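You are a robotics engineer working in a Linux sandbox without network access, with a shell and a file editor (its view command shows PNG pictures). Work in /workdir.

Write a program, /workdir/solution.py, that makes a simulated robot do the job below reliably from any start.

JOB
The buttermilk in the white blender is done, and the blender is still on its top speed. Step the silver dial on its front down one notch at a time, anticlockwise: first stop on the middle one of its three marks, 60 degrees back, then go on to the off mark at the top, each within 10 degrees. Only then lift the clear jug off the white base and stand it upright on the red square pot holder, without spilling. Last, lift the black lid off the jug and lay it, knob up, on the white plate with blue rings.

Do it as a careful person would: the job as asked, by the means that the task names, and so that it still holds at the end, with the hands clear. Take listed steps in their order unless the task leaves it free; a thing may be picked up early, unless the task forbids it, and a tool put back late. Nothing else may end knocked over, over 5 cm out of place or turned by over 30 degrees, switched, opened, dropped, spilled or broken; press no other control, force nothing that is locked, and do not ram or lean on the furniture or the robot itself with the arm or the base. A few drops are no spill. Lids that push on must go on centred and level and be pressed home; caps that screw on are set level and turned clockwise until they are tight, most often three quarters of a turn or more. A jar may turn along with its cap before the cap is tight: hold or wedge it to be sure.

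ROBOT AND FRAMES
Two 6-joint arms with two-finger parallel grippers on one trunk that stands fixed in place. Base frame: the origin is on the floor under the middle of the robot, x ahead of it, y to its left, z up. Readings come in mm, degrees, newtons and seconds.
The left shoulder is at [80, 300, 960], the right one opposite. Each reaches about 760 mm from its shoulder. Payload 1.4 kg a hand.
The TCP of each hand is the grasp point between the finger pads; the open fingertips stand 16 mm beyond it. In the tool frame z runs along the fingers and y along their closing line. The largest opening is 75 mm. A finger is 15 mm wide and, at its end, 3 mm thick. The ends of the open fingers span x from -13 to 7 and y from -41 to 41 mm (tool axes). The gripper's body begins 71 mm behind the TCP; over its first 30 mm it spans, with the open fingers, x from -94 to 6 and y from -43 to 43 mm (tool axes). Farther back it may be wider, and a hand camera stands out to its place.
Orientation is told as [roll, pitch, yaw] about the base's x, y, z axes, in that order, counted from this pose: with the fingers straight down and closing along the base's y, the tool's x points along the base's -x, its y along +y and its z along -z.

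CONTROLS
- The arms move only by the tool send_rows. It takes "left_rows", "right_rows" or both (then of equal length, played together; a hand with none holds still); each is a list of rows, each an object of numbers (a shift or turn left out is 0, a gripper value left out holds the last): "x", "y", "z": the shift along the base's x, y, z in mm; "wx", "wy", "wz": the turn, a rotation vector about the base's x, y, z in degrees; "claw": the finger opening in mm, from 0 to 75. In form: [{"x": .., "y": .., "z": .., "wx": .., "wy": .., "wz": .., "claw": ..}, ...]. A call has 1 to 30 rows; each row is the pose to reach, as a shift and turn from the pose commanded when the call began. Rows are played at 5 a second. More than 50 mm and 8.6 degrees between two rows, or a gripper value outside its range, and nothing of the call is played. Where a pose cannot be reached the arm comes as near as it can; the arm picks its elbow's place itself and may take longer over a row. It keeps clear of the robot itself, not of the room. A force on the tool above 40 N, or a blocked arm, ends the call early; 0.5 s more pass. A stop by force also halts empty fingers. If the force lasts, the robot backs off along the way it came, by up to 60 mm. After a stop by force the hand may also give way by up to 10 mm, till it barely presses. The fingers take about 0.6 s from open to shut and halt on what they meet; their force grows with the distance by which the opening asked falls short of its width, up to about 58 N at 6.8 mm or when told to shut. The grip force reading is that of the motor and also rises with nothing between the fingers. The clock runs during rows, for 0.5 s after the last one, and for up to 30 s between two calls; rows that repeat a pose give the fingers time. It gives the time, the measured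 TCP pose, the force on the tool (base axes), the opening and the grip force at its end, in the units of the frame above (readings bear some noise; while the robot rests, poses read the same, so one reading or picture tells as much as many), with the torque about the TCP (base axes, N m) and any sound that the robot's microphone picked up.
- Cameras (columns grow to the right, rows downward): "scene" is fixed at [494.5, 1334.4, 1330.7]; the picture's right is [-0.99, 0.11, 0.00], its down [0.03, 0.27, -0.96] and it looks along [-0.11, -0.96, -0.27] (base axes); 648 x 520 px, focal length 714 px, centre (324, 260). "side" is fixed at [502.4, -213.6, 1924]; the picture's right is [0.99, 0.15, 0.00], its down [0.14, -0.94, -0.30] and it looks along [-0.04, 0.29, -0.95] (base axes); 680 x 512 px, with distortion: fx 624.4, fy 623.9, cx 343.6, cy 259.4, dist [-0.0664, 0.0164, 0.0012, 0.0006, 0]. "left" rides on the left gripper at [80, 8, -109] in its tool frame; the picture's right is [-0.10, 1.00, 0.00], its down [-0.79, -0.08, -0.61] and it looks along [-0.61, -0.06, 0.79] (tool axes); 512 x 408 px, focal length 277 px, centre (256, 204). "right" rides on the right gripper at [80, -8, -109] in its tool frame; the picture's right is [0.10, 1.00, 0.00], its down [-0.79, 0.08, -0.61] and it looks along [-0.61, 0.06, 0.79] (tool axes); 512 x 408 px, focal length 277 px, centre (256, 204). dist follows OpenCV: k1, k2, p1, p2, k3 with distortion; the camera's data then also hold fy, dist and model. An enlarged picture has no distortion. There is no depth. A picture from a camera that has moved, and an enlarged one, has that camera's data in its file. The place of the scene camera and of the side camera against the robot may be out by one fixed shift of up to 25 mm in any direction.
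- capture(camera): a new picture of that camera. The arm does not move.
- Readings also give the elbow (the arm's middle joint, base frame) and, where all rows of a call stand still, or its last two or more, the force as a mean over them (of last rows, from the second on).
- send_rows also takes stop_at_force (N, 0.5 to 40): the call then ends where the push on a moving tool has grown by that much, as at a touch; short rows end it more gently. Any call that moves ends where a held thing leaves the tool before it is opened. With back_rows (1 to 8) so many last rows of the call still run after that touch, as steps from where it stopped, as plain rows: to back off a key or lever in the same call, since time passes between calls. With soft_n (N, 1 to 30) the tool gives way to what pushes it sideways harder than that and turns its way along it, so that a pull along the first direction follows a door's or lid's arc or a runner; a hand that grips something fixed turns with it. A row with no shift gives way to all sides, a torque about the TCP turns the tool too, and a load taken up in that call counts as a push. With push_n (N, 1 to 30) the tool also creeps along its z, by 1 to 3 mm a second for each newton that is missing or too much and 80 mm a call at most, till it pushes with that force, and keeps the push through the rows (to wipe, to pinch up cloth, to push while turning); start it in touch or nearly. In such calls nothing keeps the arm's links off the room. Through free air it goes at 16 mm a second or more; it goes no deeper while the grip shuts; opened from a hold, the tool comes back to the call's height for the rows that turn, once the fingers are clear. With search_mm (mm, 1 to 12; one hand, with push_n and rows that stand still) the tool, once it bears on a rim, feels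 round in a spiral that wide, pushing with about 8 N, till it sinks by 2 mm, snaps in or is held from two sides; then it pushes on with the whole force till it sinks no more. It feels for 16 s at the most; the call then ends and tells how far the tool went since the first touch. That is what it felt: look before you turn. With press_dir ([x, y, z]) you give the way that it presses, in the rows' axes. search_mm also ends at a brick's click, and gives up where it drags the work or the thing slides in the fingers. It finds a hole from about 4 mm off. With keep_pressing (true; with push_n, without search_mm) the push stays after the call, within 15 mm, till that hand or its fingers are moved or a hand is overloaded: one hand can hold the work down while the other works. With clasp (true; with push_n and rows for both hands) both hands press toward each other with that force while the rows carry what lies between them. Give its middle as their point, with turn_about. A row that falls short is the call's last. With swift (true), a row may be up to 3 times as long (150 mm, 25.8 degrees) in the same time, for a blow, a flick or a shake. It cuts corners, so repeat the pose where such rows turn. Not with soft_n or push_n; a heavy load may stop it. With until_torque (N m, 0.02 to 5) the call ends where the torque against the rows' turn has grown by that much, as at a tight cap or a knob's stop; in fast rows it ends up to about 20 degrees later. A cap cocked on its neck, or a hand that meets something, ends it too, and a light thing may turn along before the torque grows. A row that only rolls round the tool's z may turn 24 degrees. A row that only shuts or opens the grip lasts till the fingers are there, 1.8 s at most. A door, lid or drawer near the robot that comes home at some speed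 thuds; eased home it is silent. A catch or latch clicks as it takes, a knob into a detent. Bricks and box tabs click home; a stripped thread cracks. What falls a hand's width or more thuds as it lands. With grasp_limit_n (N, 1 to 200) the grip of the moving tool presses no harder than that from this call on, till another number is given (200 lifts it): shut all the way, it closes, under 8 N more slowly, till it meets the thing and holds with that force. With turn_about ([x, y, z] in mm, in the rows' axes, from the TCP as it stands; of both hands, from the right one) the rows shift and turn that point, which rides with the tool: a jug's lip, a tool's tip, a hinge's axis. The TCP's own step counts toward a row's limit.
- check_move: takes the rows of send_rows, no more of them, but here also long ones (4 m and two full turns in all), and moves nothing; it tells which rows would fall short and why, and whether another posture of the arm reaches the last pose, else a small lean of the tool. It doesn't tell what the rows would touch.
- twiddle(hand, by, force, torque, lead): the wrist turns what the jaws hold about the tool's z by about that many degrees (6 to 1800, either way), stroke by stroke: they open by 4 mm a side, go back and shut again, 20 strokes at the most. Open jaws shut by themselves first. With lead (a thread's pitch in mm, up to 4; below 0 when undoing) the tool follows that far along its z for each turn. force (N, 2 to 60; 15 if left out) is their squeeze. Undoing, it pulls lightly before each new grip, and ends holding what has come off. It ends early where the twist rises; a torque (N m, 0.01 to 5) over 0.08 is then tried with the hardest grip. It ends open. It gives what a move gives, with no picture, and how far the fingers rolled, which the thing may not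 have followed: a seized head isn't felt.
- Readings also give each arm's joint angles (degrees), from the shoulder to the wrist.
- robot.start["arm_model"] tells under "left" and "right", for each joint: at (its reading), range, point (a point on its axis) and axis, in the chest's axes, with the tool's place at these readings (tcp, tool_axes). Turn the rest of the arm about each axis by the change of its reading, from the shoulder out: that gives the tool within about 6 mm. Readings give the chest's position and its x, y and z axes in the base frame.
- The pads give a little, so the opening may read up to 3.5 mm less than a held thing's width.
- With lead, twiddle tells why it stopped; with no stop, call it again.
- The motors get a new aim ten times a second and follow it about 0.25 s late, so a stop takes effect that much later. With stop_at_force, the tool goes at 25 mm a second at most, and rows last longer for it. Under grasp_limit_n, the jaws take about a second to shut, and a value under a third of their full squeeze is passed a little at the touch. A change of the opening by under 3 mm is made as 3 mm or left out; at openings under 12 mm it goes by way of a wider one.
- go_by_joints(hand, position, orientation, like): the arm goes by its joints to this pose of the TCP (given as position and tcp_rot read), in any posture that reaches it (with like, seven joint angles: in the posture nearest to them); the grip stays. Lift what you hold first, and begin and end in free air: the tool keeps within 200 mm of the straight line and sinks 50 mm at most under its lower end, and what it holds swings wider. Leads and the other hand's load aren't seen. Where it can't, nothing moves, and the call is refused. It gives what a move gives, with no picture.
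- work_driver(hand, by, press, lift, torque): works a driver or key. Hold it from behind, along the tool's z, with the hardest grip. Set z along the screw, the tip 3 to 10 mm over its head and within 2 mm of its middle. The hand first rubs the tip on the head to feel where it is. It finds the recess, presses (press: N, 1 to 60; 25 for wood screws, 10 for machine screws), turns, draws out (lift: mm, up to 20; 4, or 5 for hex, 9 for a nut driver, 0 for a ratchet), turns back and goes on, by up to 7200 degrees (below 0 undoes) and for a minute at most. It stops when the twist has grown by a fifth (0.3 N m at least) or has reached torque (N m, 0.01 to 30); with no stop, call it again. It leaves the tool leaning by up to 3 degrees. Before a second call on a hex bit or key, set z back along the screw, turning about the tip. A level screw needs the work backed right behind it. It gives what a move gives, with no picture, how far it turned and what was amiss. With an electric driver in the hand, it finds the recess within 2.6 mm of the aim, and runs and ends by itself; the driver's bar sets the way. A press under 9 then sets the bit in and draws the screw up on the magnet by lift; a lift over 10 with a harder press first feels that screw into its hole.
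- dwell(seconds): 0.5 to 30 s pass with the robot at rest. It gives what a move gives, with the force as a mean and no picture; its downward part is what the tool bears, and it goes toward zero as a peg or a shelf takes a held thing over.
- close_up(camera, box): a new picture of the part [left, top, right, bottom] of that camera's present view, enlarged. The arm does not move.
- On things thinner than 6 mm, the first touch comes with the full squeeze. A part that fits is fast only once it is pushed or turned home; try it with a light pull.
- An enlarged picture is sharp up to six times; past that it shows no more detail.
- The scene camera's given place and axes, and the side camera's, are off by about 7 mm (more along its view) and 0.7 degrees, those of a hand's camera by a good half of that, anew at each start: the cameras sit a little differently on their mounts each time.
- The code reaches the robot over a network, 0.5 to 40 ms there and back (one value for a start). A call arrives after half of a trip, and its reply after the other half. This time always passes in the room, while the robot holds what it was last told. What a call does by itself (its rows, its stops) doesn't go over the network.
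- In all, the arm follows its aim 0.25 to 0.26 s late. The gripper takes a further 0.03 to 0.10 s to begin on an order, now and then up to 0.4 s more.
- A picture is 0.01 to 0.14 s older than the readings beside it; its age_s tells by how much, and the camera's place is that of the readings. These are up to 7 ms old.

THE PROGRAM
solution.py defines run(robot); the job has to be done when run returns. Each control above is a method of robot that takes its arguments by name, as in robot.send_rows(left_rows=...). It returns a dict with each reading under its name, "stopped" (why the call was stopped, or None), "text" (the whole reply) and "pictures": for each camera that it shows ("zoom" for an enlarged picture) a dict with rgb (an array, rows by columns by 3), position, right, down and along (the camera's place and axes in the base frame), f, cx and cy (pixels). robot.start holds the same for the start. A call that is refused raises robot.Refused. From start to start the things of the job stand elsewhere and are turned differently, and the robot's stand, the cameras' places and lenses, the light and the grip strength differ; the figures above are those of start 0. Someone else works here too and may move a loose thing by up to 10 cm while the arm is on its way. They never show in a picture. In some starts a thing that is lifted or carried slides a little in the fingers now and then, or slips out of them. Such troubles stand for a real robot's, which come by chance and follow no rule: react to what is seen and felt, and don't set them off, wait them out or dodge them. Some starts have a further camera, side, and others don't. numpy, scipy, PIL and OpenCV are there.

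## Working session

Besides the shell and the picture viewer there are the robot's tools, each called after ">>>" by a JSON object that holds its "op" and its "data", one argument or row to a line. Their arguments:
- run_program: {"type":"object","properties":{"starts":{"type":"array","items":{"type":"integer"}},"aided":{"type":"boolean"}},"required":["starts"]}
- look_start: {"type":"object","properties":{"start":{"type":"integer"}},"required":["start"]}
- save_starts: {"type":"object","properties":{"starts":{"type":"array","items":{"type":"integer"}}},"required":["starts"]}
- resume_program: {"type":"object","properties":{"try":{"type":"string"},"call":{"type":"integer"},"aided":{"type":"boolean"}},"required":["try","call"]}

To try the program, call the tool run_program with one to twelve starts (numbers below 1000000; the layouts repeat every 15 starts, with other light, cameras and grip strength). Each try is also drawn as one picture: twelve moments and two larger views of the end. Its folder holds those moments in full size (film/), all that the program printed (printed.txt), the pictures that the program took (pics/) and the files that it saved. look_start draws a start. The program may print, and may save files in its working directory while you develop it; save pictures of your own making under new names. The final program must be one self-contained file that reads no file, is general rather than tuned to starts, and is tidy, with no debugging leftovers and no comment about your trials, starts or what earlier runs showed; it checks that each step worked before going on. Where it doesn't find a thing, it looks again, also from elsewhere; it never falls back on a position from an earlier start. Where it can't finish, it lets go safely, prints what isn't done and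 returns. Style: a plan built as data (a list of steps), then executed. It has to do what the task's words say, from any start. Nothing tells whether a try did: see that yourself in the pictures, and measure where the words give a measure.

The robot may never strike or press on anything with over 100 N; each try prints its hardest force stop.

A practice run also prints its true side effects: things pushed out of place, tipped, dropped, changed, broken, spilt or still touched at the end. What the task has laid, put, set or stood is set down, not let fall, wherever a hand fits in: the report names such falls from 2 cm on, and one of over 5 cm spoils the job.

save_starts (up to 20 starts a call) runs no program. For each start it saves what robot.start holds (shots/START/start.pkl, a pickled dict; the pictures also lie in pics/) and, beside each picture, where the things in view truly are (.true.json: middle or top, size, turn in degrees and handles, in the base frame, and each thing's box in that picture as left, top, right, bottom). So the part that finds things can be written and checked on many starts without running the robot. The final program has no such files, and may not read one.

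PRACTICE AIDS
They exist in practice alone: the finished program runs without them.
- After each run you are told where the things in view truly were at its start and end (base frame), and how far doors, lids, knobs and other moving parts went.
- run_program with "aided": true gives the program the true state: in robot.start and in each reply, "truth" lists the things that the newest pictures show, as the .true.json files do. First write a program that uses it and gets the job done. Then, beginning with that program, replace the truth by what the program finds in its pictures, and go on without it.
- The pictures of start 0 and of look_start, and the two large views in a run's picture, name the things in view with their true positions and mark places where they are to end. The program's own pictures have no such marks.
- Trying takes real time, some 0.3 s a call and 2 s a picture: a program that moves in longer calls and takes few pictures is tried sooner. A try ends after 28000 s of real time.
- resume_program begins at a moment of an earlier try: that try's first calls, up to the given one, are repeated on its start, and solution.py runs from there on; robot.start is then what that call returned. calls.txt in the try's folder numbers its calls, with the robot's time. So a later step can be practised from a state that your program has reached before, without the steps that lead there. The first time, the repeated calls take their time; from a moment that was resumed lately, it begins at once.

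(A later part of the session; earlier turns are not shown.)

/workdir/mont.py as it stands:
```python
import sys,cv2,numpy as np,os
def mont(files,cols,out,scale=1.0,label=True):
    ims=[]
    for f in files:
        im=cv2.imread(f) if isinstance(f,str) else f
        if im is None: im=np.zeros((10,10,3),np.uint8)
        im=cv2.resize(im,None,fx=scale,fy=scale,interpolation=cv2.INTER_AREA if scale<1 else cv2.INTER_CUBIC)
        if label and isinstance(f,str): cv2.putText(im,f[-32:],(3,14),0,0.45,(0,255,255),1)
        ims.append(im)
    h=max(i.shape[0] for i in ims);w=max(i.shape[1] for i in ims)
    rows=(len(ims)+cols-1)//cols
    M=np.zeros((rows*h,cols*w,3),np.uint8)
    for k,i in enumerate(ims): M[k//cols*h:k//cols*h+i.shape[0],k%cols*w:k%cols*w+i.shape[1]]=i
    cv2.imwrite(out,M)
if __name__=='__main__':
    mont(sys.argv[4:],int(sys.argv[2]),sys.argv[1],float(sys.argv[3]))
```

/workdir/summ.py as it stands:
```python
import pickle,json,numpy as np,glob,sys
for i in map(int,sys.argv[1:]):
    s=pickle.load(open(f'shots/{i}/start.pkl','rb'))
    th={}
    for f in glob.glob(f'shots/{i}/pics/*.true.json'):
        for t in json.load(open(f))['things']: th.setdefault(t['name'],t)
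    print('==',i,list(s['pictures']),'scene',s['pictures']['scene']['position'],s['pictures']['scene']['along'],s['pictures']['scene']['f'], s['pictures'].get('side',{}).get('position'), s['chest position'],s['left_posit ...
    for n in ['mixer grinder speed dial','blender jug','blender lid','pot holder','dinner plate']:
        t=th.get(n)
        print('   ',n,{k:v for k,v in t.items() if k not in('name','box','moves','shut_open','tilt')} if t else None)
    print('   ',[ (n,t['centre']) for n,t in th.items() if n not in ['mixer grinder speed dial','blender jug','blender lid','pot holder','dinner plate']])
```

View /workdir/v/a.png

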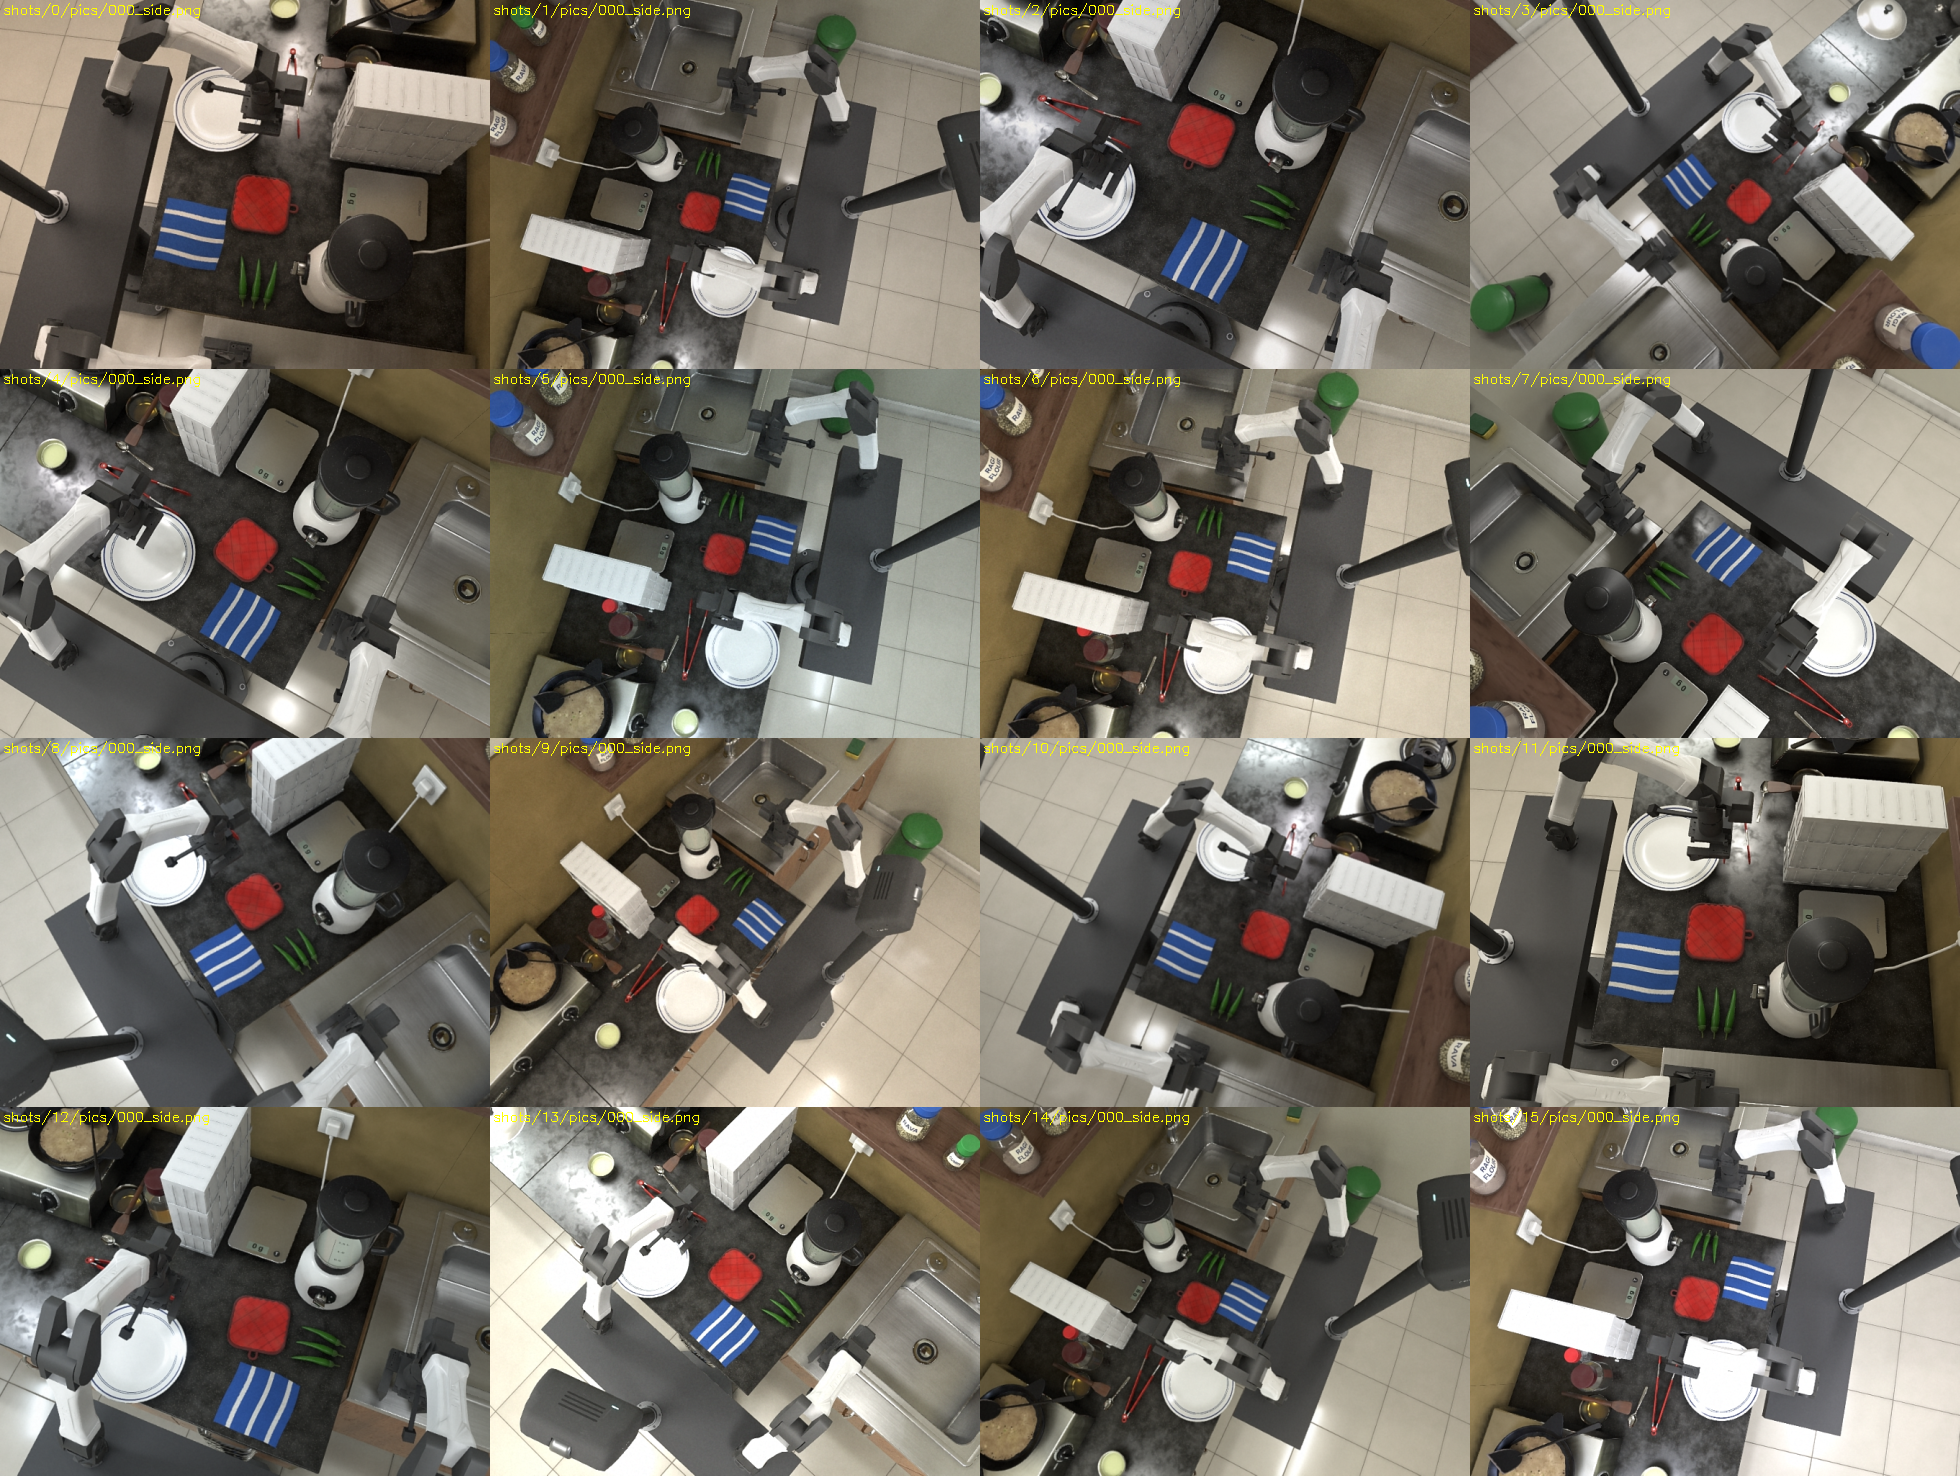

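View /workdir/v/b.png

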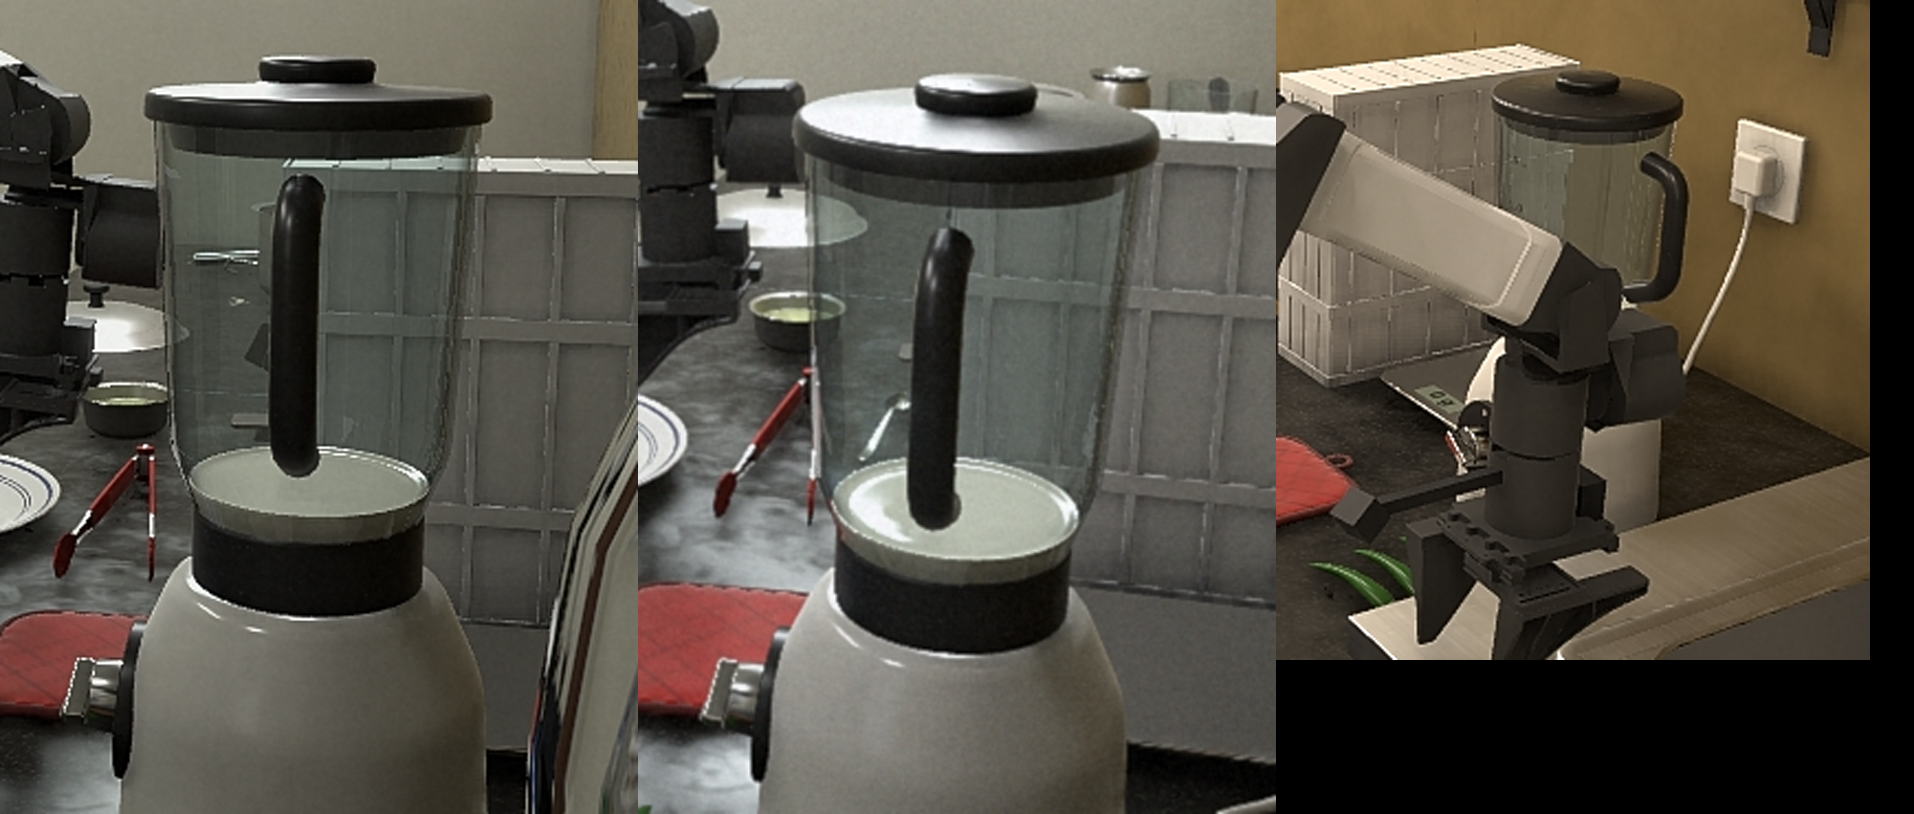

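```bash
cd /workdir
cat > lib.py <<'E'
import numpy as np, cv2, pickle, time
from scipy.spatial.transform import Rotation as Rot
from scipy.optimize import least_squares
R0=np.diag([-1.,1.,-1.])
def rv(v): return Rot.from_rotvec(np.radians(np.asarray(v,float))).as_matrix()
def logR(R): return np.degrees(Rot.from_matrix(R).as_rotvec())
def rpy(a): return Rot.from_euler('xyz',a,degrees=True).as_matrix()@R0
def to_rpy(R): return Rot.from_matrix(R@R0.T).as_euler('xyz',degrees=True)
def unit(v):
    v=np.asarray(v,float); return v/np.linalg.norm(v)
class Kin:
    def __init__(s,m,chest=(0,0,960)):
        s.at=np.array(m['at']); s.rng=np.array(m['range']); s.pt=np.array(m['point'])+chest; s.ax=np.array(m['axis'])
        s.tcp=np.array(m['tcp'])+chest
        U,_,V=np.linalg.svd(np.array(m['tool_axes']).T); s.R=U@V
        s.idx=[i for i in range(7) if np.linalg.norm(s.ax[i])>.5]
    def fk(s,q,full=False):
        R=np.eye(3); t=np.zeros(3); pts=[]; axs=[]
        for i in s.idx:
            pts.append(R@s.pt[i]+t); axs.append(R@s.ax[i])
            Ri=rv(unit(s.ax[i])*(q[i]-s.at[i]))
            t=t+R@(s.pt[i]-Ri@s.pt[i]); R=R@Ri
        if full: return R@s.tcp+t,R@s.R,np.array(pts),np.array(axs)
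        return R@s.tcp+t,R@s.R
    def ik(s,p,R,q0=None):
        q=np.array(s.at if q0 is None else q0,float)
        for _ in range(60):
            pp,RR,pts,axs=s.fk(q,True)
            e=np.r_[p-pp,logR(R@RR.T)*3]
            if np.abs(e).max()<.02: break
            J=np.vstack([np.radians(np.cross(axs,pp-pts)).T,axs.T*3])
            dq=np.linalg.solve(J.T@J+.05*np.eye(6),J.T@e)
            dq*=min(1,20/np.abs(dq).max())
            q[s.idx]+=dq; q=np.clip(q,s.rng[:,0],s.rng[:,1])
        return q,np.linalg.norm(e[:3]),np.linalg.norm(e[3:])/3
class Rob:
    def __init__(s,robot):
        s.r=robot; s.last=robot.start; s.log=[]
        s.cmd={h:s.pose(h) for h in('left','right')}
        s.n=0
    def pose(s,h): return np.array(s.last[h+'_position'],float),rpy(s.last[h+'_tcp_rot'])
    def call(s,name,tag='',**kw):
        r=getattr(s.r,name)(**kw); s.n+=1
        if 'left_position' in r or 'right_position' in r: s.last={**s.last,**r}
        s.log.append((name,tag,{k:v for k,v in kw.items()},{k:v for k,v in r.items()}))
        return r
    def save(s,f='log.pkl'):
        pickle.dump((dict(s.r.start),s.log),open(f,'wb'))
    def path(s,h,poses,claw=None,step=30,dstep=7,hold=0,tag='',**kw):
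        p,R=s.cmd[h]; seq=[]
        for p1,R1 in poses:
            p1=np.array(p1,float); w=logR(R1@R.T)
            n=max(1,int(np.ceil(max(np.linalg.norm(p1-p)/step,np.linalg.norm(w)/dstep))))
            seq+=[(p+(p1-p)*k/n,rv(w*k/n)@R) for k in range(1,n+1)]
            p,R=p1,R1
        seq+=[seq[-1]]*hold
        while seq:
            part,seq=seq[:30],seq[30:]
            p0,Rc=s.cmd[h]; rows=[]
            for p,R in part:
                row=dict(zip(('x','y','z','wx','wy','wz'),map(float,np.r_[p-p0,logR(R@Rc.T)])))
                if claw is not None: row['claw']=float(claw)
                rows.append(row)
            r=s.call('send_rows',tag,**{h+'_rows':rows},**kw)
            s.cmd[h]=part[-1]
            if r['stopped']:
                print('STOPPED',r['stopped']); s.cmd[h]=s.pose(h); break
        s.show(h,tag)
        return r
    def show(s,h,tag=''):
        p,R=s.pose(h); L=s.last
        print(f"[{s.n}] t={L['clock']} {tag} {h} p={p} dp={np.round(p-s.cmd[h][0],1)} dR={np.round(logR(R@s.cmd[h][1].T),1)} F={L[h+'_wrist_force']} T={L[h+'_ft_torque']} w={L[h+'_grip_width']} g={L[h+'_finger_force']} q={L[h+'_joint angles']}", *[l for l in L['text'].split('\n') if 'sound' in l.lower() or 'hear' in l.lower()])
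    def go(s,h,p,R,**kw): return s.path(h,[(p,R)],**kw)
    def grip(s,h,claw,**kw): return s.path(h,[s.cmd[h]],claw=claw,**kw)
    def cap(s,c,tag=''):
        r=s.call('capture',tag,camera=c); return r['pictures'][c]
    def zoom(s,c,box,tag=''):
        r=s.call('close_up',tag,camera=c,box=[int(b) for b in box]); return r['pictures']['zoom']
    def thing(s,name):
        for r in [l[3] for l in s.log[::-1]]+[s.r.start]:
            tr=r.get('truth')
            if tr:
                for t in (tr['things'] if isinstance(tr,dict) else tr):
                    if t['name']==name: return t
def proj(c,P):
    d=np.asarray(P,float)-c['position']; z=d@c['along']
    x=d@c['right']/z; y=d@c['down']/z
    if 'dist' in c and c['dist'] is not None:
        k1,k2,p1,p2,k3=c['dist']; r2=x*x+y*y; k=1+k1*r2+k2*r2**2+k3*r2**3
        x,y=x*k+2*p1*x*y+p2*(r2+2*x*x),y*k+p1*(r2+2*y*y)+2*p2*x*y
    return np.stack([c['f']*x+c['cx'],c.get('fy',c['f'])*y+c['cy']],-1)
def boxat(c,P,r):
    u,v=proj(c,P); H,W=c['rgb'].shape[:2]
    u=np.clip(u,r*W/H,W-r*W/H); v=np.clip(v,r,H-r)
    return [u-r*W/H,v-r,u+r*W/H,v+r]
E
cat > mk.sh <<'E'
#!/bin/bash
cat lib.py "$1" > solution.py
E
chmod +x mk.sh
cat > e1.py <<'E'
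def run(robot):
    b=Rob(robot)
    print(type(robot.start.get('truth')), str(robot.start.get('truth'))[:300])
    D=np.array(b.thing('mixer grinder speed dial')['centre'])
    c=robot.start['pictures']['scene']
    b.zoom('scene',boxat(c,D,45))
    b.zoom('scene',boxat(c,D+[93,0,280],60))
    r=b.go('right',[400,-300,980],rpy([0,-30,0]))
    print(r['text']); print(r.keys(), r['pictures'].keys() if 'pictures' in r else None)
    r=b.go('right',[D[0]-110,D[1],940],rpy([0,-45,0]))
    c=b.cap('right'); print({k:v for k,v in c.items() if k!='rgb'})
    z=b.zoom('right',boxat(c,D,45)); print({k:v for k,v in z.items() if k!='rgb'},z['rgb'].shape)
    r=b.go('right',[D[0]-50,D[1],920],rpy([0,-60,0]))
    c=b.cap('right')
    z=b.zoom('right',boxat(c,D,60))
    r=b.go('right',[D[0]-50,D[1]-130,1060],rpy([0,-75,0]))
    c=b.cap('right')
    print(b.call('check_move',right_rows=[dict(x=300)])['text'])
    b.save()
E
./mk.sh e1.py
```

```text
(no output)
```

>>> {"op": "run_program", "data": {
  "starts": [10],
  "aided": true
}}

```text
start 10: the program ran to its end; ended at 8 s after 12 calls; force stops 0; side effects: none; picture: runs/002_start10/film.png
truly, at the start (base frame, mm): mixer grinder speed dial middle [577.0, -60.0, 885.0], turned to 120.0 degrees (shut 0.0, open 120.0); blender jug middle [670.0, -85.0, 1053.0], turned -90.0 degrees; pot holder middle [521.0, 151.0, 806.0], turned 91.0 degrees; blender lid middle [670.0, -60.0, 1162.0], turned -90.0 degrees; dinner plate middle [319.0, 403.0, 812.0], turned -177.0 degrees; tongs middle [515.0, 425.0, 815.0], turned -87.0 degrees; chilli middle [450.0, -100.0, 810.0], turned -80.0 degrees; chilli middle [485.0, -100.0, 810.0], turned -88.0 degrees; chilli middle [520.0, -100.0, 810.0],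 turned -96.0 degrees; oil spoon middle [565.0, 500.0, 807.0], turned 82.0 degrees; dish cloth middle [303.0, -3.0, 801.0], its own corners [[224.0, 82.0, 801.0], [219.0, -77.0, 801.0], [378.0, -84.0, 801.0], [383.0, 75.0, 801.0]], 100% lying open; lid middle [722.0, 437.0, 940.0], turned -72.0 degrees; wooden spatula middle [687.0, 506.0, 869.0], turned -178.0 degrees; mixer grinder middle [670.0, -60.0, 875.0], turned -90.0 degrees; kitchen scale tare button middle [694.0, 90.0, 819.0], slid to -0.0 (shut 0.0, open 2.0); steel oil bowl middle [688.0, 534.0, 831.0], turned -90.0 degrees
truly, at the end (base frame, mm): mixer grinder speed dial middle [577.0, -60.0, 885.0], turned to 120.0 degrees (shut 0.0, open 120.0); blender jug middle [670.0, -85.0, 1053.0], turned -90.0 degrees; pot holder middle [521.0, 151.0, 806.0], turned 91.0 degrees; blender lid middle [670.0, -60.0, 1162.0], turned -90.0 degrees; dinner plate middle [319.0, 403.0, 812.0], turned -177.0 degrees; tongs middle [515.0, 425.0, 815.0], turned -87.0 degrees; chilli middle [520.0, -100.0, 810.0], turned -96.0 degrees; chilli middle [485.0, -100.0, 810.0], turned -88.0 degrees; mixer grinder middle [670.0, -60.0, 875.0], turned -90.0 degrees; chilli middle [450.0, -100.0, 810.0], turned -80.0 degrees; oil spoon middle [565.0, 500.0, 807.0], turned 82.0 degrees; dish cloth middle [303.0, -3.0, 801.0], its own corners [[224.0, 82.0, 801.0], [219.0, -77.0, 801.0], [378.0, -84.0, 801.0], [383.0, 75.0, 801.0]], 100% lying open; lid middle [722.0, 437.0, 940.0], turned -72.0 degrees; wooden spatula middle [687.0, 506.0, 869.0], turned -178.0 degrees; kitchen scale tare button middle [694.0, 90.0, 819.0], slid to -0.0 (shut 0.0, open 2.0); steel oil bowl middle [688.0, 534.0, 831.0], turned -90.0 degrees
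truly, parts that move: mixer grinder speed dial turns from 0 (shut) to 120 (open) degrees: 120 at the start, 120 to 120 on the way, 120 at the end; kitchen scale tare button slides from 0 (shut) to 2 (open) mm: -0 at the start, -0 to -0 on the way, -0 at the end
] dp=[ 0.1  0.9 -1.4] dR=[ 0.   0.6 -0. ] F=[1.6, -0.6, 0.5] T=[-0.03, 0.02, -0.07] w=75.0 g=0.1 q=[0.3, -2.4, 0.0, 109.4, 43.6, 90.2, 0.2]
clock: 1.8
left_position: [398.0, 298.9, 886.4]
left_tcp_rot: [0.3, -0.5, -0.7]
left_wrist_force: [1.1, -0.3, -0.3]
left_ft_torque: [-0.02, 0.01, 0.02]
left_grip_width: 75.0
left_finger_force: 0.0
left_joint angles: [0.4, 26.5, 0.0, 93.2, 59.9, 90.3, -0.3]
left_elbow: [197.8, 298.8, 1196.0]
right_position: [400.1, -299.1, 978.6]
right_tcp_rot: [0.0, -29.4, 0.0]
right_wrist_force: [1.6, -0.6, 0.5]
right_ft_torque: [-0.03, 0.02, -0.07]
right_grip_width: 75.0
right_finger_force: 0.1
right_joint angles: [0.3, -2.4, 0.0, 109.4, 43.6, 90.2, 0.2]
right_elbow: [68.9, -299.9, 1223.8]
right joints allow a turn about the tool's z of: [120.0, -120.0]
chest position: [0.0, -0.0, 960.1]
chest axes: [[1.0, 0.0, 0.0], [0.0, 1.0, 0.0], [0.0, 0.0, 1.0]]
dict_keys(['stopped', 'text', 'clock', 'left_position', 'left_tcp_rot', 'left_wrist_force', 'left_ft_torque', 'left_grip_width', 'left_finger_force', 'left_joint angles', 'left_elbow', 'right_position', 'right_tcp_rot', 'right_wrist_force', 'right_ft_torque', 'right_grip_width', 'right_finger_force', 'right_joint angles', 'right_elbow', "right joints allow a turn about the tool's z of", 'chest position', 'chest axes', 'truth', 'pictures']) dict_keys([])
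[4] t=4.3  right p=[464.2 -61.7 939.8] dp=[-2.8 -1.7 -0.2] dR=[-0.1  0.4  0.2] F=[-4.8, -5.6, -3.0] T=[0.03, 0.01, 0.05] w=75.0 g=0.1 q=[36.7, 19.3, 0.0, 98.6, 23.7, 114.7, 27.7]
{'position': array([330.5, -70. , 960.8]), 'right': array([-0.0738,  0.9949, -0.0693]), 'down': array([0.1292, 0.0785, 0.9885]), 'along': array([ 0.9888,  0.064 , -0.1343]), 'f': 277.0, 'cx': 256.0, 'cy': 204.0, 'age_s': 0.036}
{'position': array([330.5, -70.1, 960.8]), 'right': array([-0.0737,  0.9949, -0.0693]), 'down': array([0.1291, 0.0785, 0.9885]), 'along': array([ 0.9888,  0.0639, -0.1342]), 'f': 1255.1, 'cx': 271.9, 'cy': 417.0, 'age_s': 0.043} (408, 512, 3)
[7] t=5.6  right p=[528.1 -57.  927. ] dp=[1.1 3.  7. ] dR=[ 0.7 -0.4  0.1] F=[-1.3, 0.6, 1.3] T=[-0.03, 0.1, 0.02] w=75.0 g=0.0 q=[34.9, 25.3, 0.0, 104.2, -5.0, 119.4, 19.5]
[10] t=7.6  right p=[ 526.4 -187.8 1057.4] dp=[-0.6  2.2 -2.6] dR=[-0.   0.4 -0.2] F=[4.8, 2.7, 1.1] T=[-0.04, 0.06, -0.02] w=75.0 g=0.0 q=[19.5, 0.2, 0.0, 117.1, -11.0, 108.9, 5.4]
right hand would fall short: row 1 (row 1: the arm is stretched; short by 63.0 mm and 0.0 degrees; no clear posture reaches the last pose from here)
```

```bash
cd /workdir; ls -R runs/002_start10 | head -70; cat runs/002_start10/calls.txt | cut -c1-200; head -3 runs/002_start10/printed.txt | cut -c1-400; python3 mont.py v/a.png 3 1 runs/002_start10/pics/0{01,02}*.png $(ls runs/002_start10/pics/*.png | tail -5)
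```

```text
runs/002_start10:
calls.txt
film
film.png
log.pkl
pics
printed.txt
solution.py

runs/002_start10/film:
00_0s.png
01_0s.png
02_0s.png
03_6s.png
04_6s.png
05_6s.png
06_6s.png
07_6s.png
08_6s.png
09_8s.png
10_8s.png
11_8s.png

runs/002_start10/pics:
000_left.json
000_left.png
000_right.json
000_right.png
000_scene.json
000_scene.png
000_side.json
000_side.png
001_zoom.json
001_zoom.png
002_zoom.json
002_zoom.png
005_right.json
005_right.png
006_zoom.json
006_zoom.png
009_right.json
009_right.png
010_zoom.json
010_zoom.png
012_right.json
012_right.png
1 0.1 s close_up
2 0.1 s close_up
3 1.8 s send_rows
4 4.3 s send_rows
5 4.4 s capture
6 4.4 s close_up
7 5.6 s send_rows
8 5.6 s capture
9 5.7 s close_up
10 7.6 s send_rows
11 7.7 s capture
12 7.7 s check_move
<class 'list'> [{'name': 'mixer grinder speed dial', 'centre': [577.0, -60.0, 885.0], 'handles': [[578.0, -60.0, 885.0]], 'moves': 'turns', 'axis': [1.0, 0.0, -0.06], 'pivot': [589.0, -60.0, 884.0], 'now': 120.0, 'shut_open': [0.0, 120.0]}, {'name': 'blender jug', 'centre': [670.0, -85.0, 1053.0], 'size': [190.0, 
[3] t=1.8  right p=[ 400.1 -299.1  978.6] dp=[ 0.1  0.9 -1.4] dR=[ 0.   0.6 -0. ] F=[1.6, -0.6, 0.5] T=[-0.03, 0.02, -0.07] w=75.0 g=0.1 q=[0.3, -2.4, 0.0, 109.4, 43.6, 90.2, 0.2]
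clock: 1.8
```

View /workdir/v/a.png

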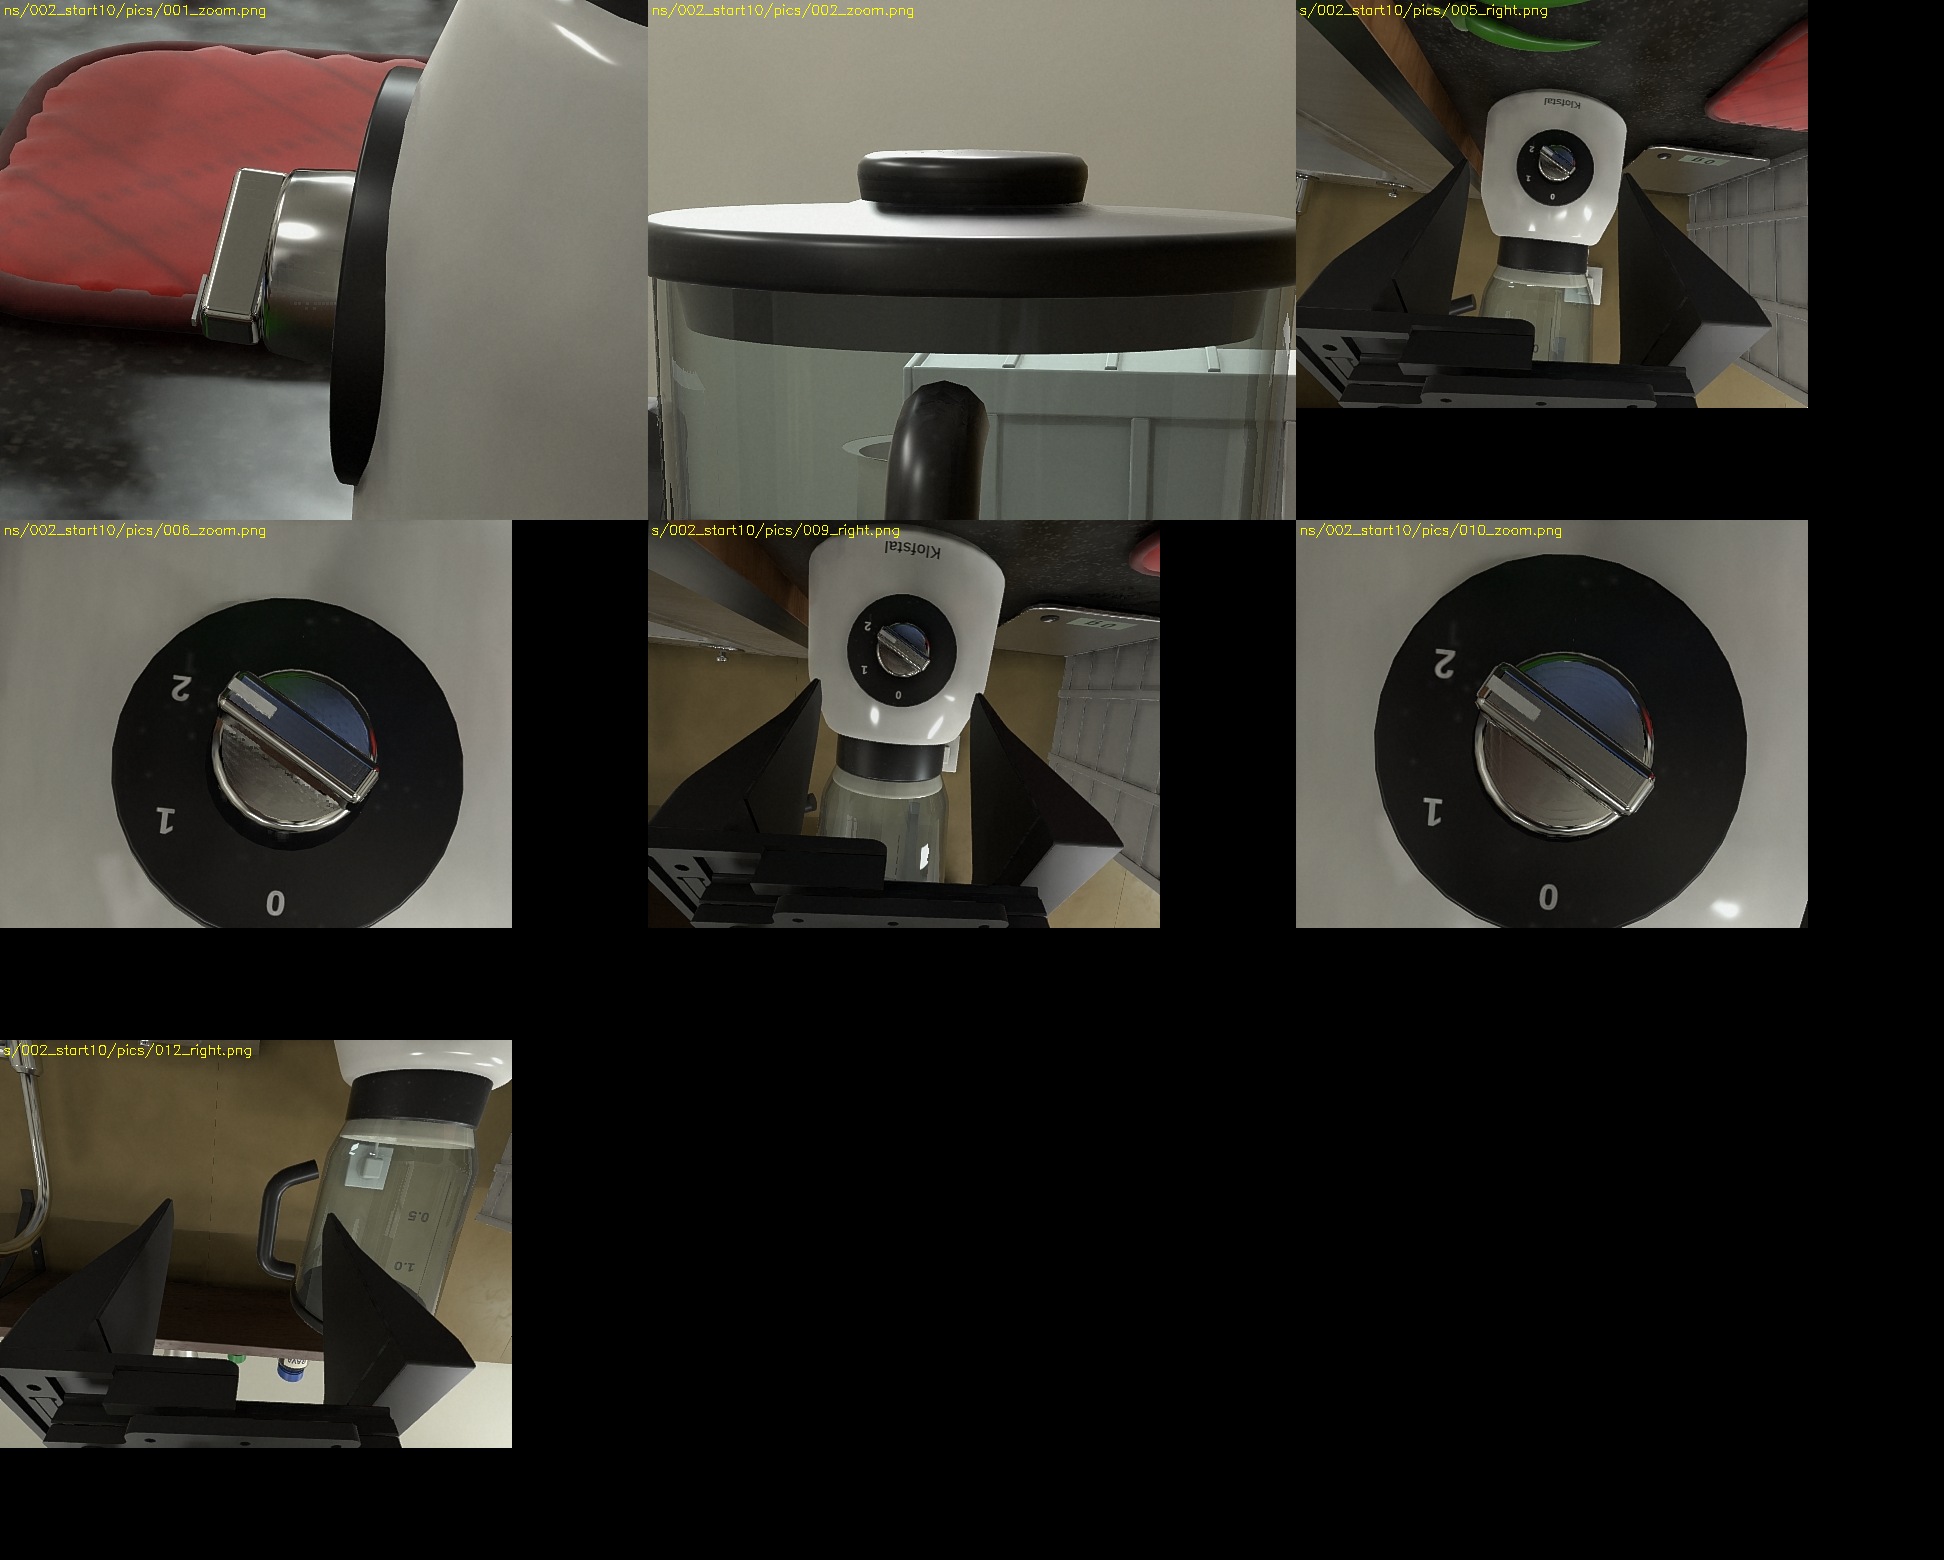

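```bash
cd /workdir; cat > m1.py <<'E'
from lib import *
st,log=pickle.load(open('runs/002_start10/log.pkl','rb'))
def ray(c,u,v): return unit(c['along']+c['right']*(u-c['cx'])/c['f']+c['down']*(v-c['cy'])/c['f'])
def ony(c,u,v,y):
    d=ray(c,u,v); return np.round(c['position']+d*(y-c['position'][1])/d[1],1)
z=log[0][3]['pictures']['zoom']; print(z['f'])
for n,u,v,y in [('disc top front',390,66,-60),('disc top back',423,68,-60),('disc bot front',340,484,-60),('cyl top front',290,170,-60),('cyl top back',357,172,-60),('blade far front',240,169,-48),('blade far back',286,172,-48),('blade near front',203,337,-74),('blade near back',258,343,-74),('cyl bottom',330,361,-60)]: print(n,ony(z,u,v,y))
z=log[1][3]['pictures']['zoom']
for n,u,v,y in [('knob l',210,172,-60),('knob r',440,174,-60),('knob top',325,153,-60),('knob bot l',213,200,-60),('knob bot r',436,201,-60),('rim top',325,236,-132),('rim bot',325,297,-132),('plug bot',325,354,-120),('plug l',40,330,-60),('plug r',610,335,-60),('handle l',238,500,-168),('handle r',334,500,-168)]: print(n,ony(z,u,v,y))
c=st['pictures']['scene']
im=cv2.resize(c['rgb'][160:520,280:520,::-1],None,fx=4,fy=4,interpolation=cv2.INTER_CUBIC)
off=np.array([0,0,0.])
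for zz in range(800,1200,20):
  for xx in range(570,770,20):
    u,v=proj(c,[xx,-60,zz]); cv2.circle(im,(int((u-280+.5)*4),int((v-160+.5)*4)),2,(0,255,255) if zz%100 else (0,0,255),-1)
cv2.imwrite('v/a.png',im)
E
python3 m1.py
```

```text
4127.3
disc top front [588.4 -60.  924. ]
disc top back [594.4 -60.  924.1]
disc bot front [579.2 -60.  842.5]
cyl top front [569.9 -60.  902.7]
cyl top back [582.3 -60.  903.3]
blade far front [558.  -48.  896.8]
blade far back [566.7 -48.  897. ]
blade near front [556.6 -74.  875.8]
blade near back [566.8 -74.  875.6]
cyl bottom [577.3 -60.  866.4]
knob l [ 643.7  -60.  1185. ]
knob r [ 695.   -60.  1184.9]
knob top [ 669.4  -60.  1189.4]
knob bot l [ 644.5  -60.  1178.7]
knob bot r [ 694.3  -60.  1178.9]
rim top [ 674.1 -132.  1175.1]
rim bot [ 674.3 -132.  1162.8]
plug bot [ 673.8 -120.  1150.1]
plug l [ 605.   -60.  1148.6]
plug r [ 733.2  -60.  1149.6]
handle l [ 660.4 -168.  1126. ]
handle r [ 678.9 -168.  1126.5]
```

View /workdir/v/a.png

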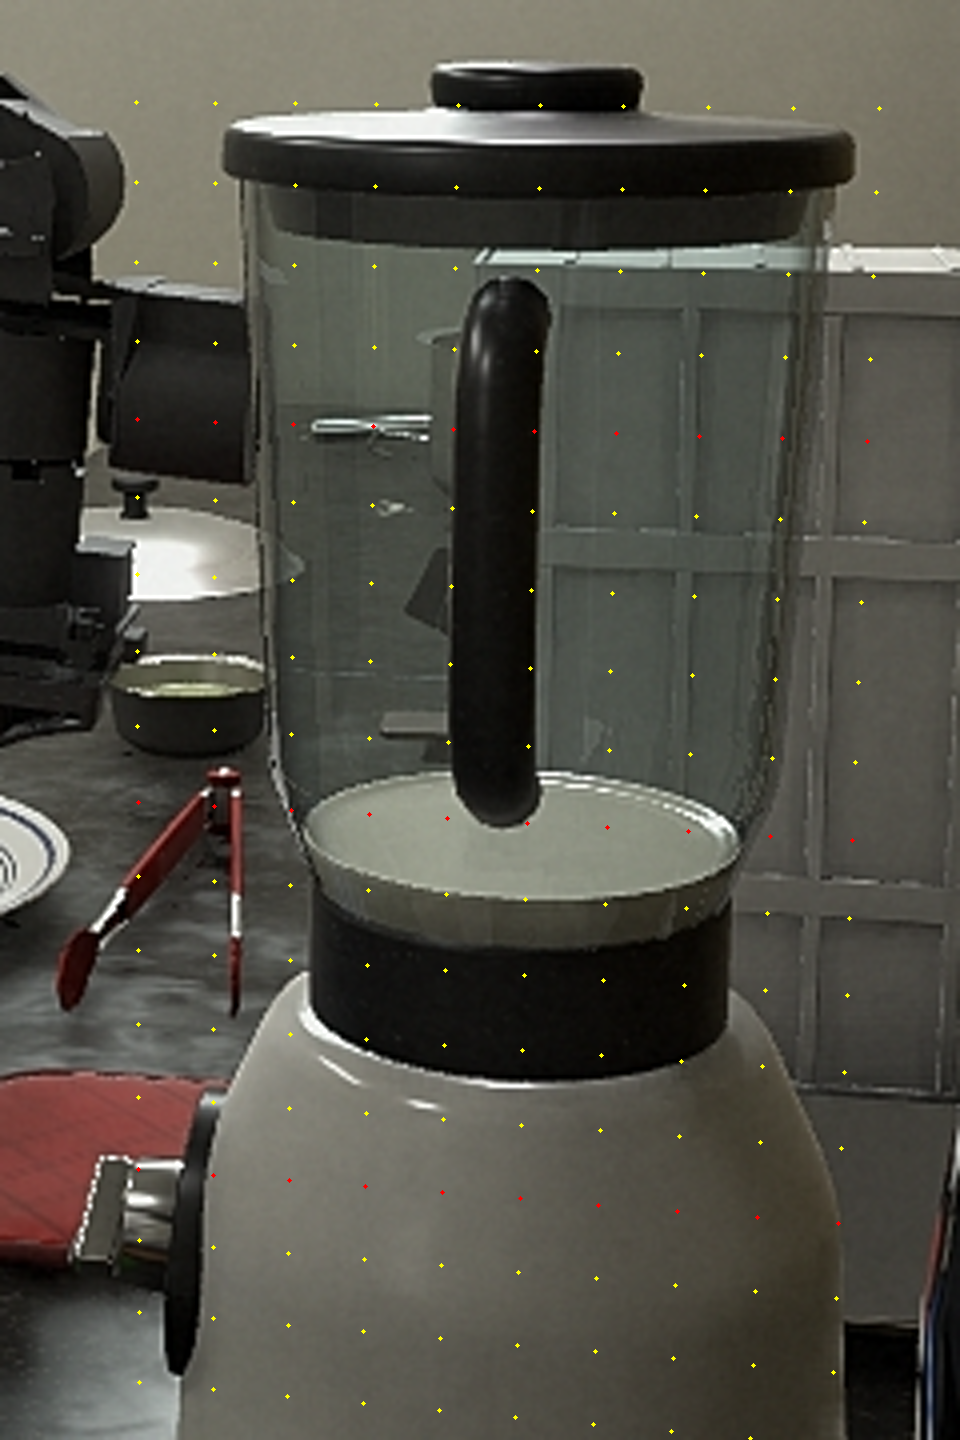

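```bash
cd /workdir; cat > ov.py <<'E'
from lib import *
from mont import mont
def ring(c,r,z,n=60):
    a=np.linspace(0,2*np.pi,n); return np.c_[c[0]+r*np.cos(a),c[1]+r*np.sin(a),np.full(n,z)]
def model(B):
    a=np.linspace(0,2*np.pi,40); ax=unit([1,0,-.06]); up=np.cross(ax,[0,1,0]); P=np.array([B[0]-83,B[1],884])
    circ=lambda r,d:P-ax*d+r*(np.outer(np.cos(a),[0,1,0])+np.outer(np.sin(a),up))
    return [circ(40,0),circ(18,15),ring(B,53,950),ring(B,53,982),ring(B,72,1155),ring(B,72,1168),ring(B,25,1182),ring(B,84,800),
      np.array([[B[0],B[1]-108,1030],[B[0],B[1]-108,1125]])]
def draw(c,curves,s=1.5):
    im=cv2.resize(c['rgb'][:,:,::-1],None,fx=s,fy=s,interpolation=cv2.INTER_CUBIC)
    for P in curves:
        if ((P-c['position'])@c['along']).min()<5: continue
        cv2.polylines(im,[np.int32((proj(c,P)+.5)*s*16-8)],False,(0,255,255),1,cv2.LINE_AA,4)
    return im
if __name__=='__main__':
    st,log=pickle.load(open('runs/002_start10/log.pkl','rb'))
    ims=[draw(l[3]['pictures']['right'],model([670,-60]),1.25) for l in log if l[0]=='capture']
    mont(ims,3,'v/a.png')
E
python3 ov.py
```

```text
(no output)
```

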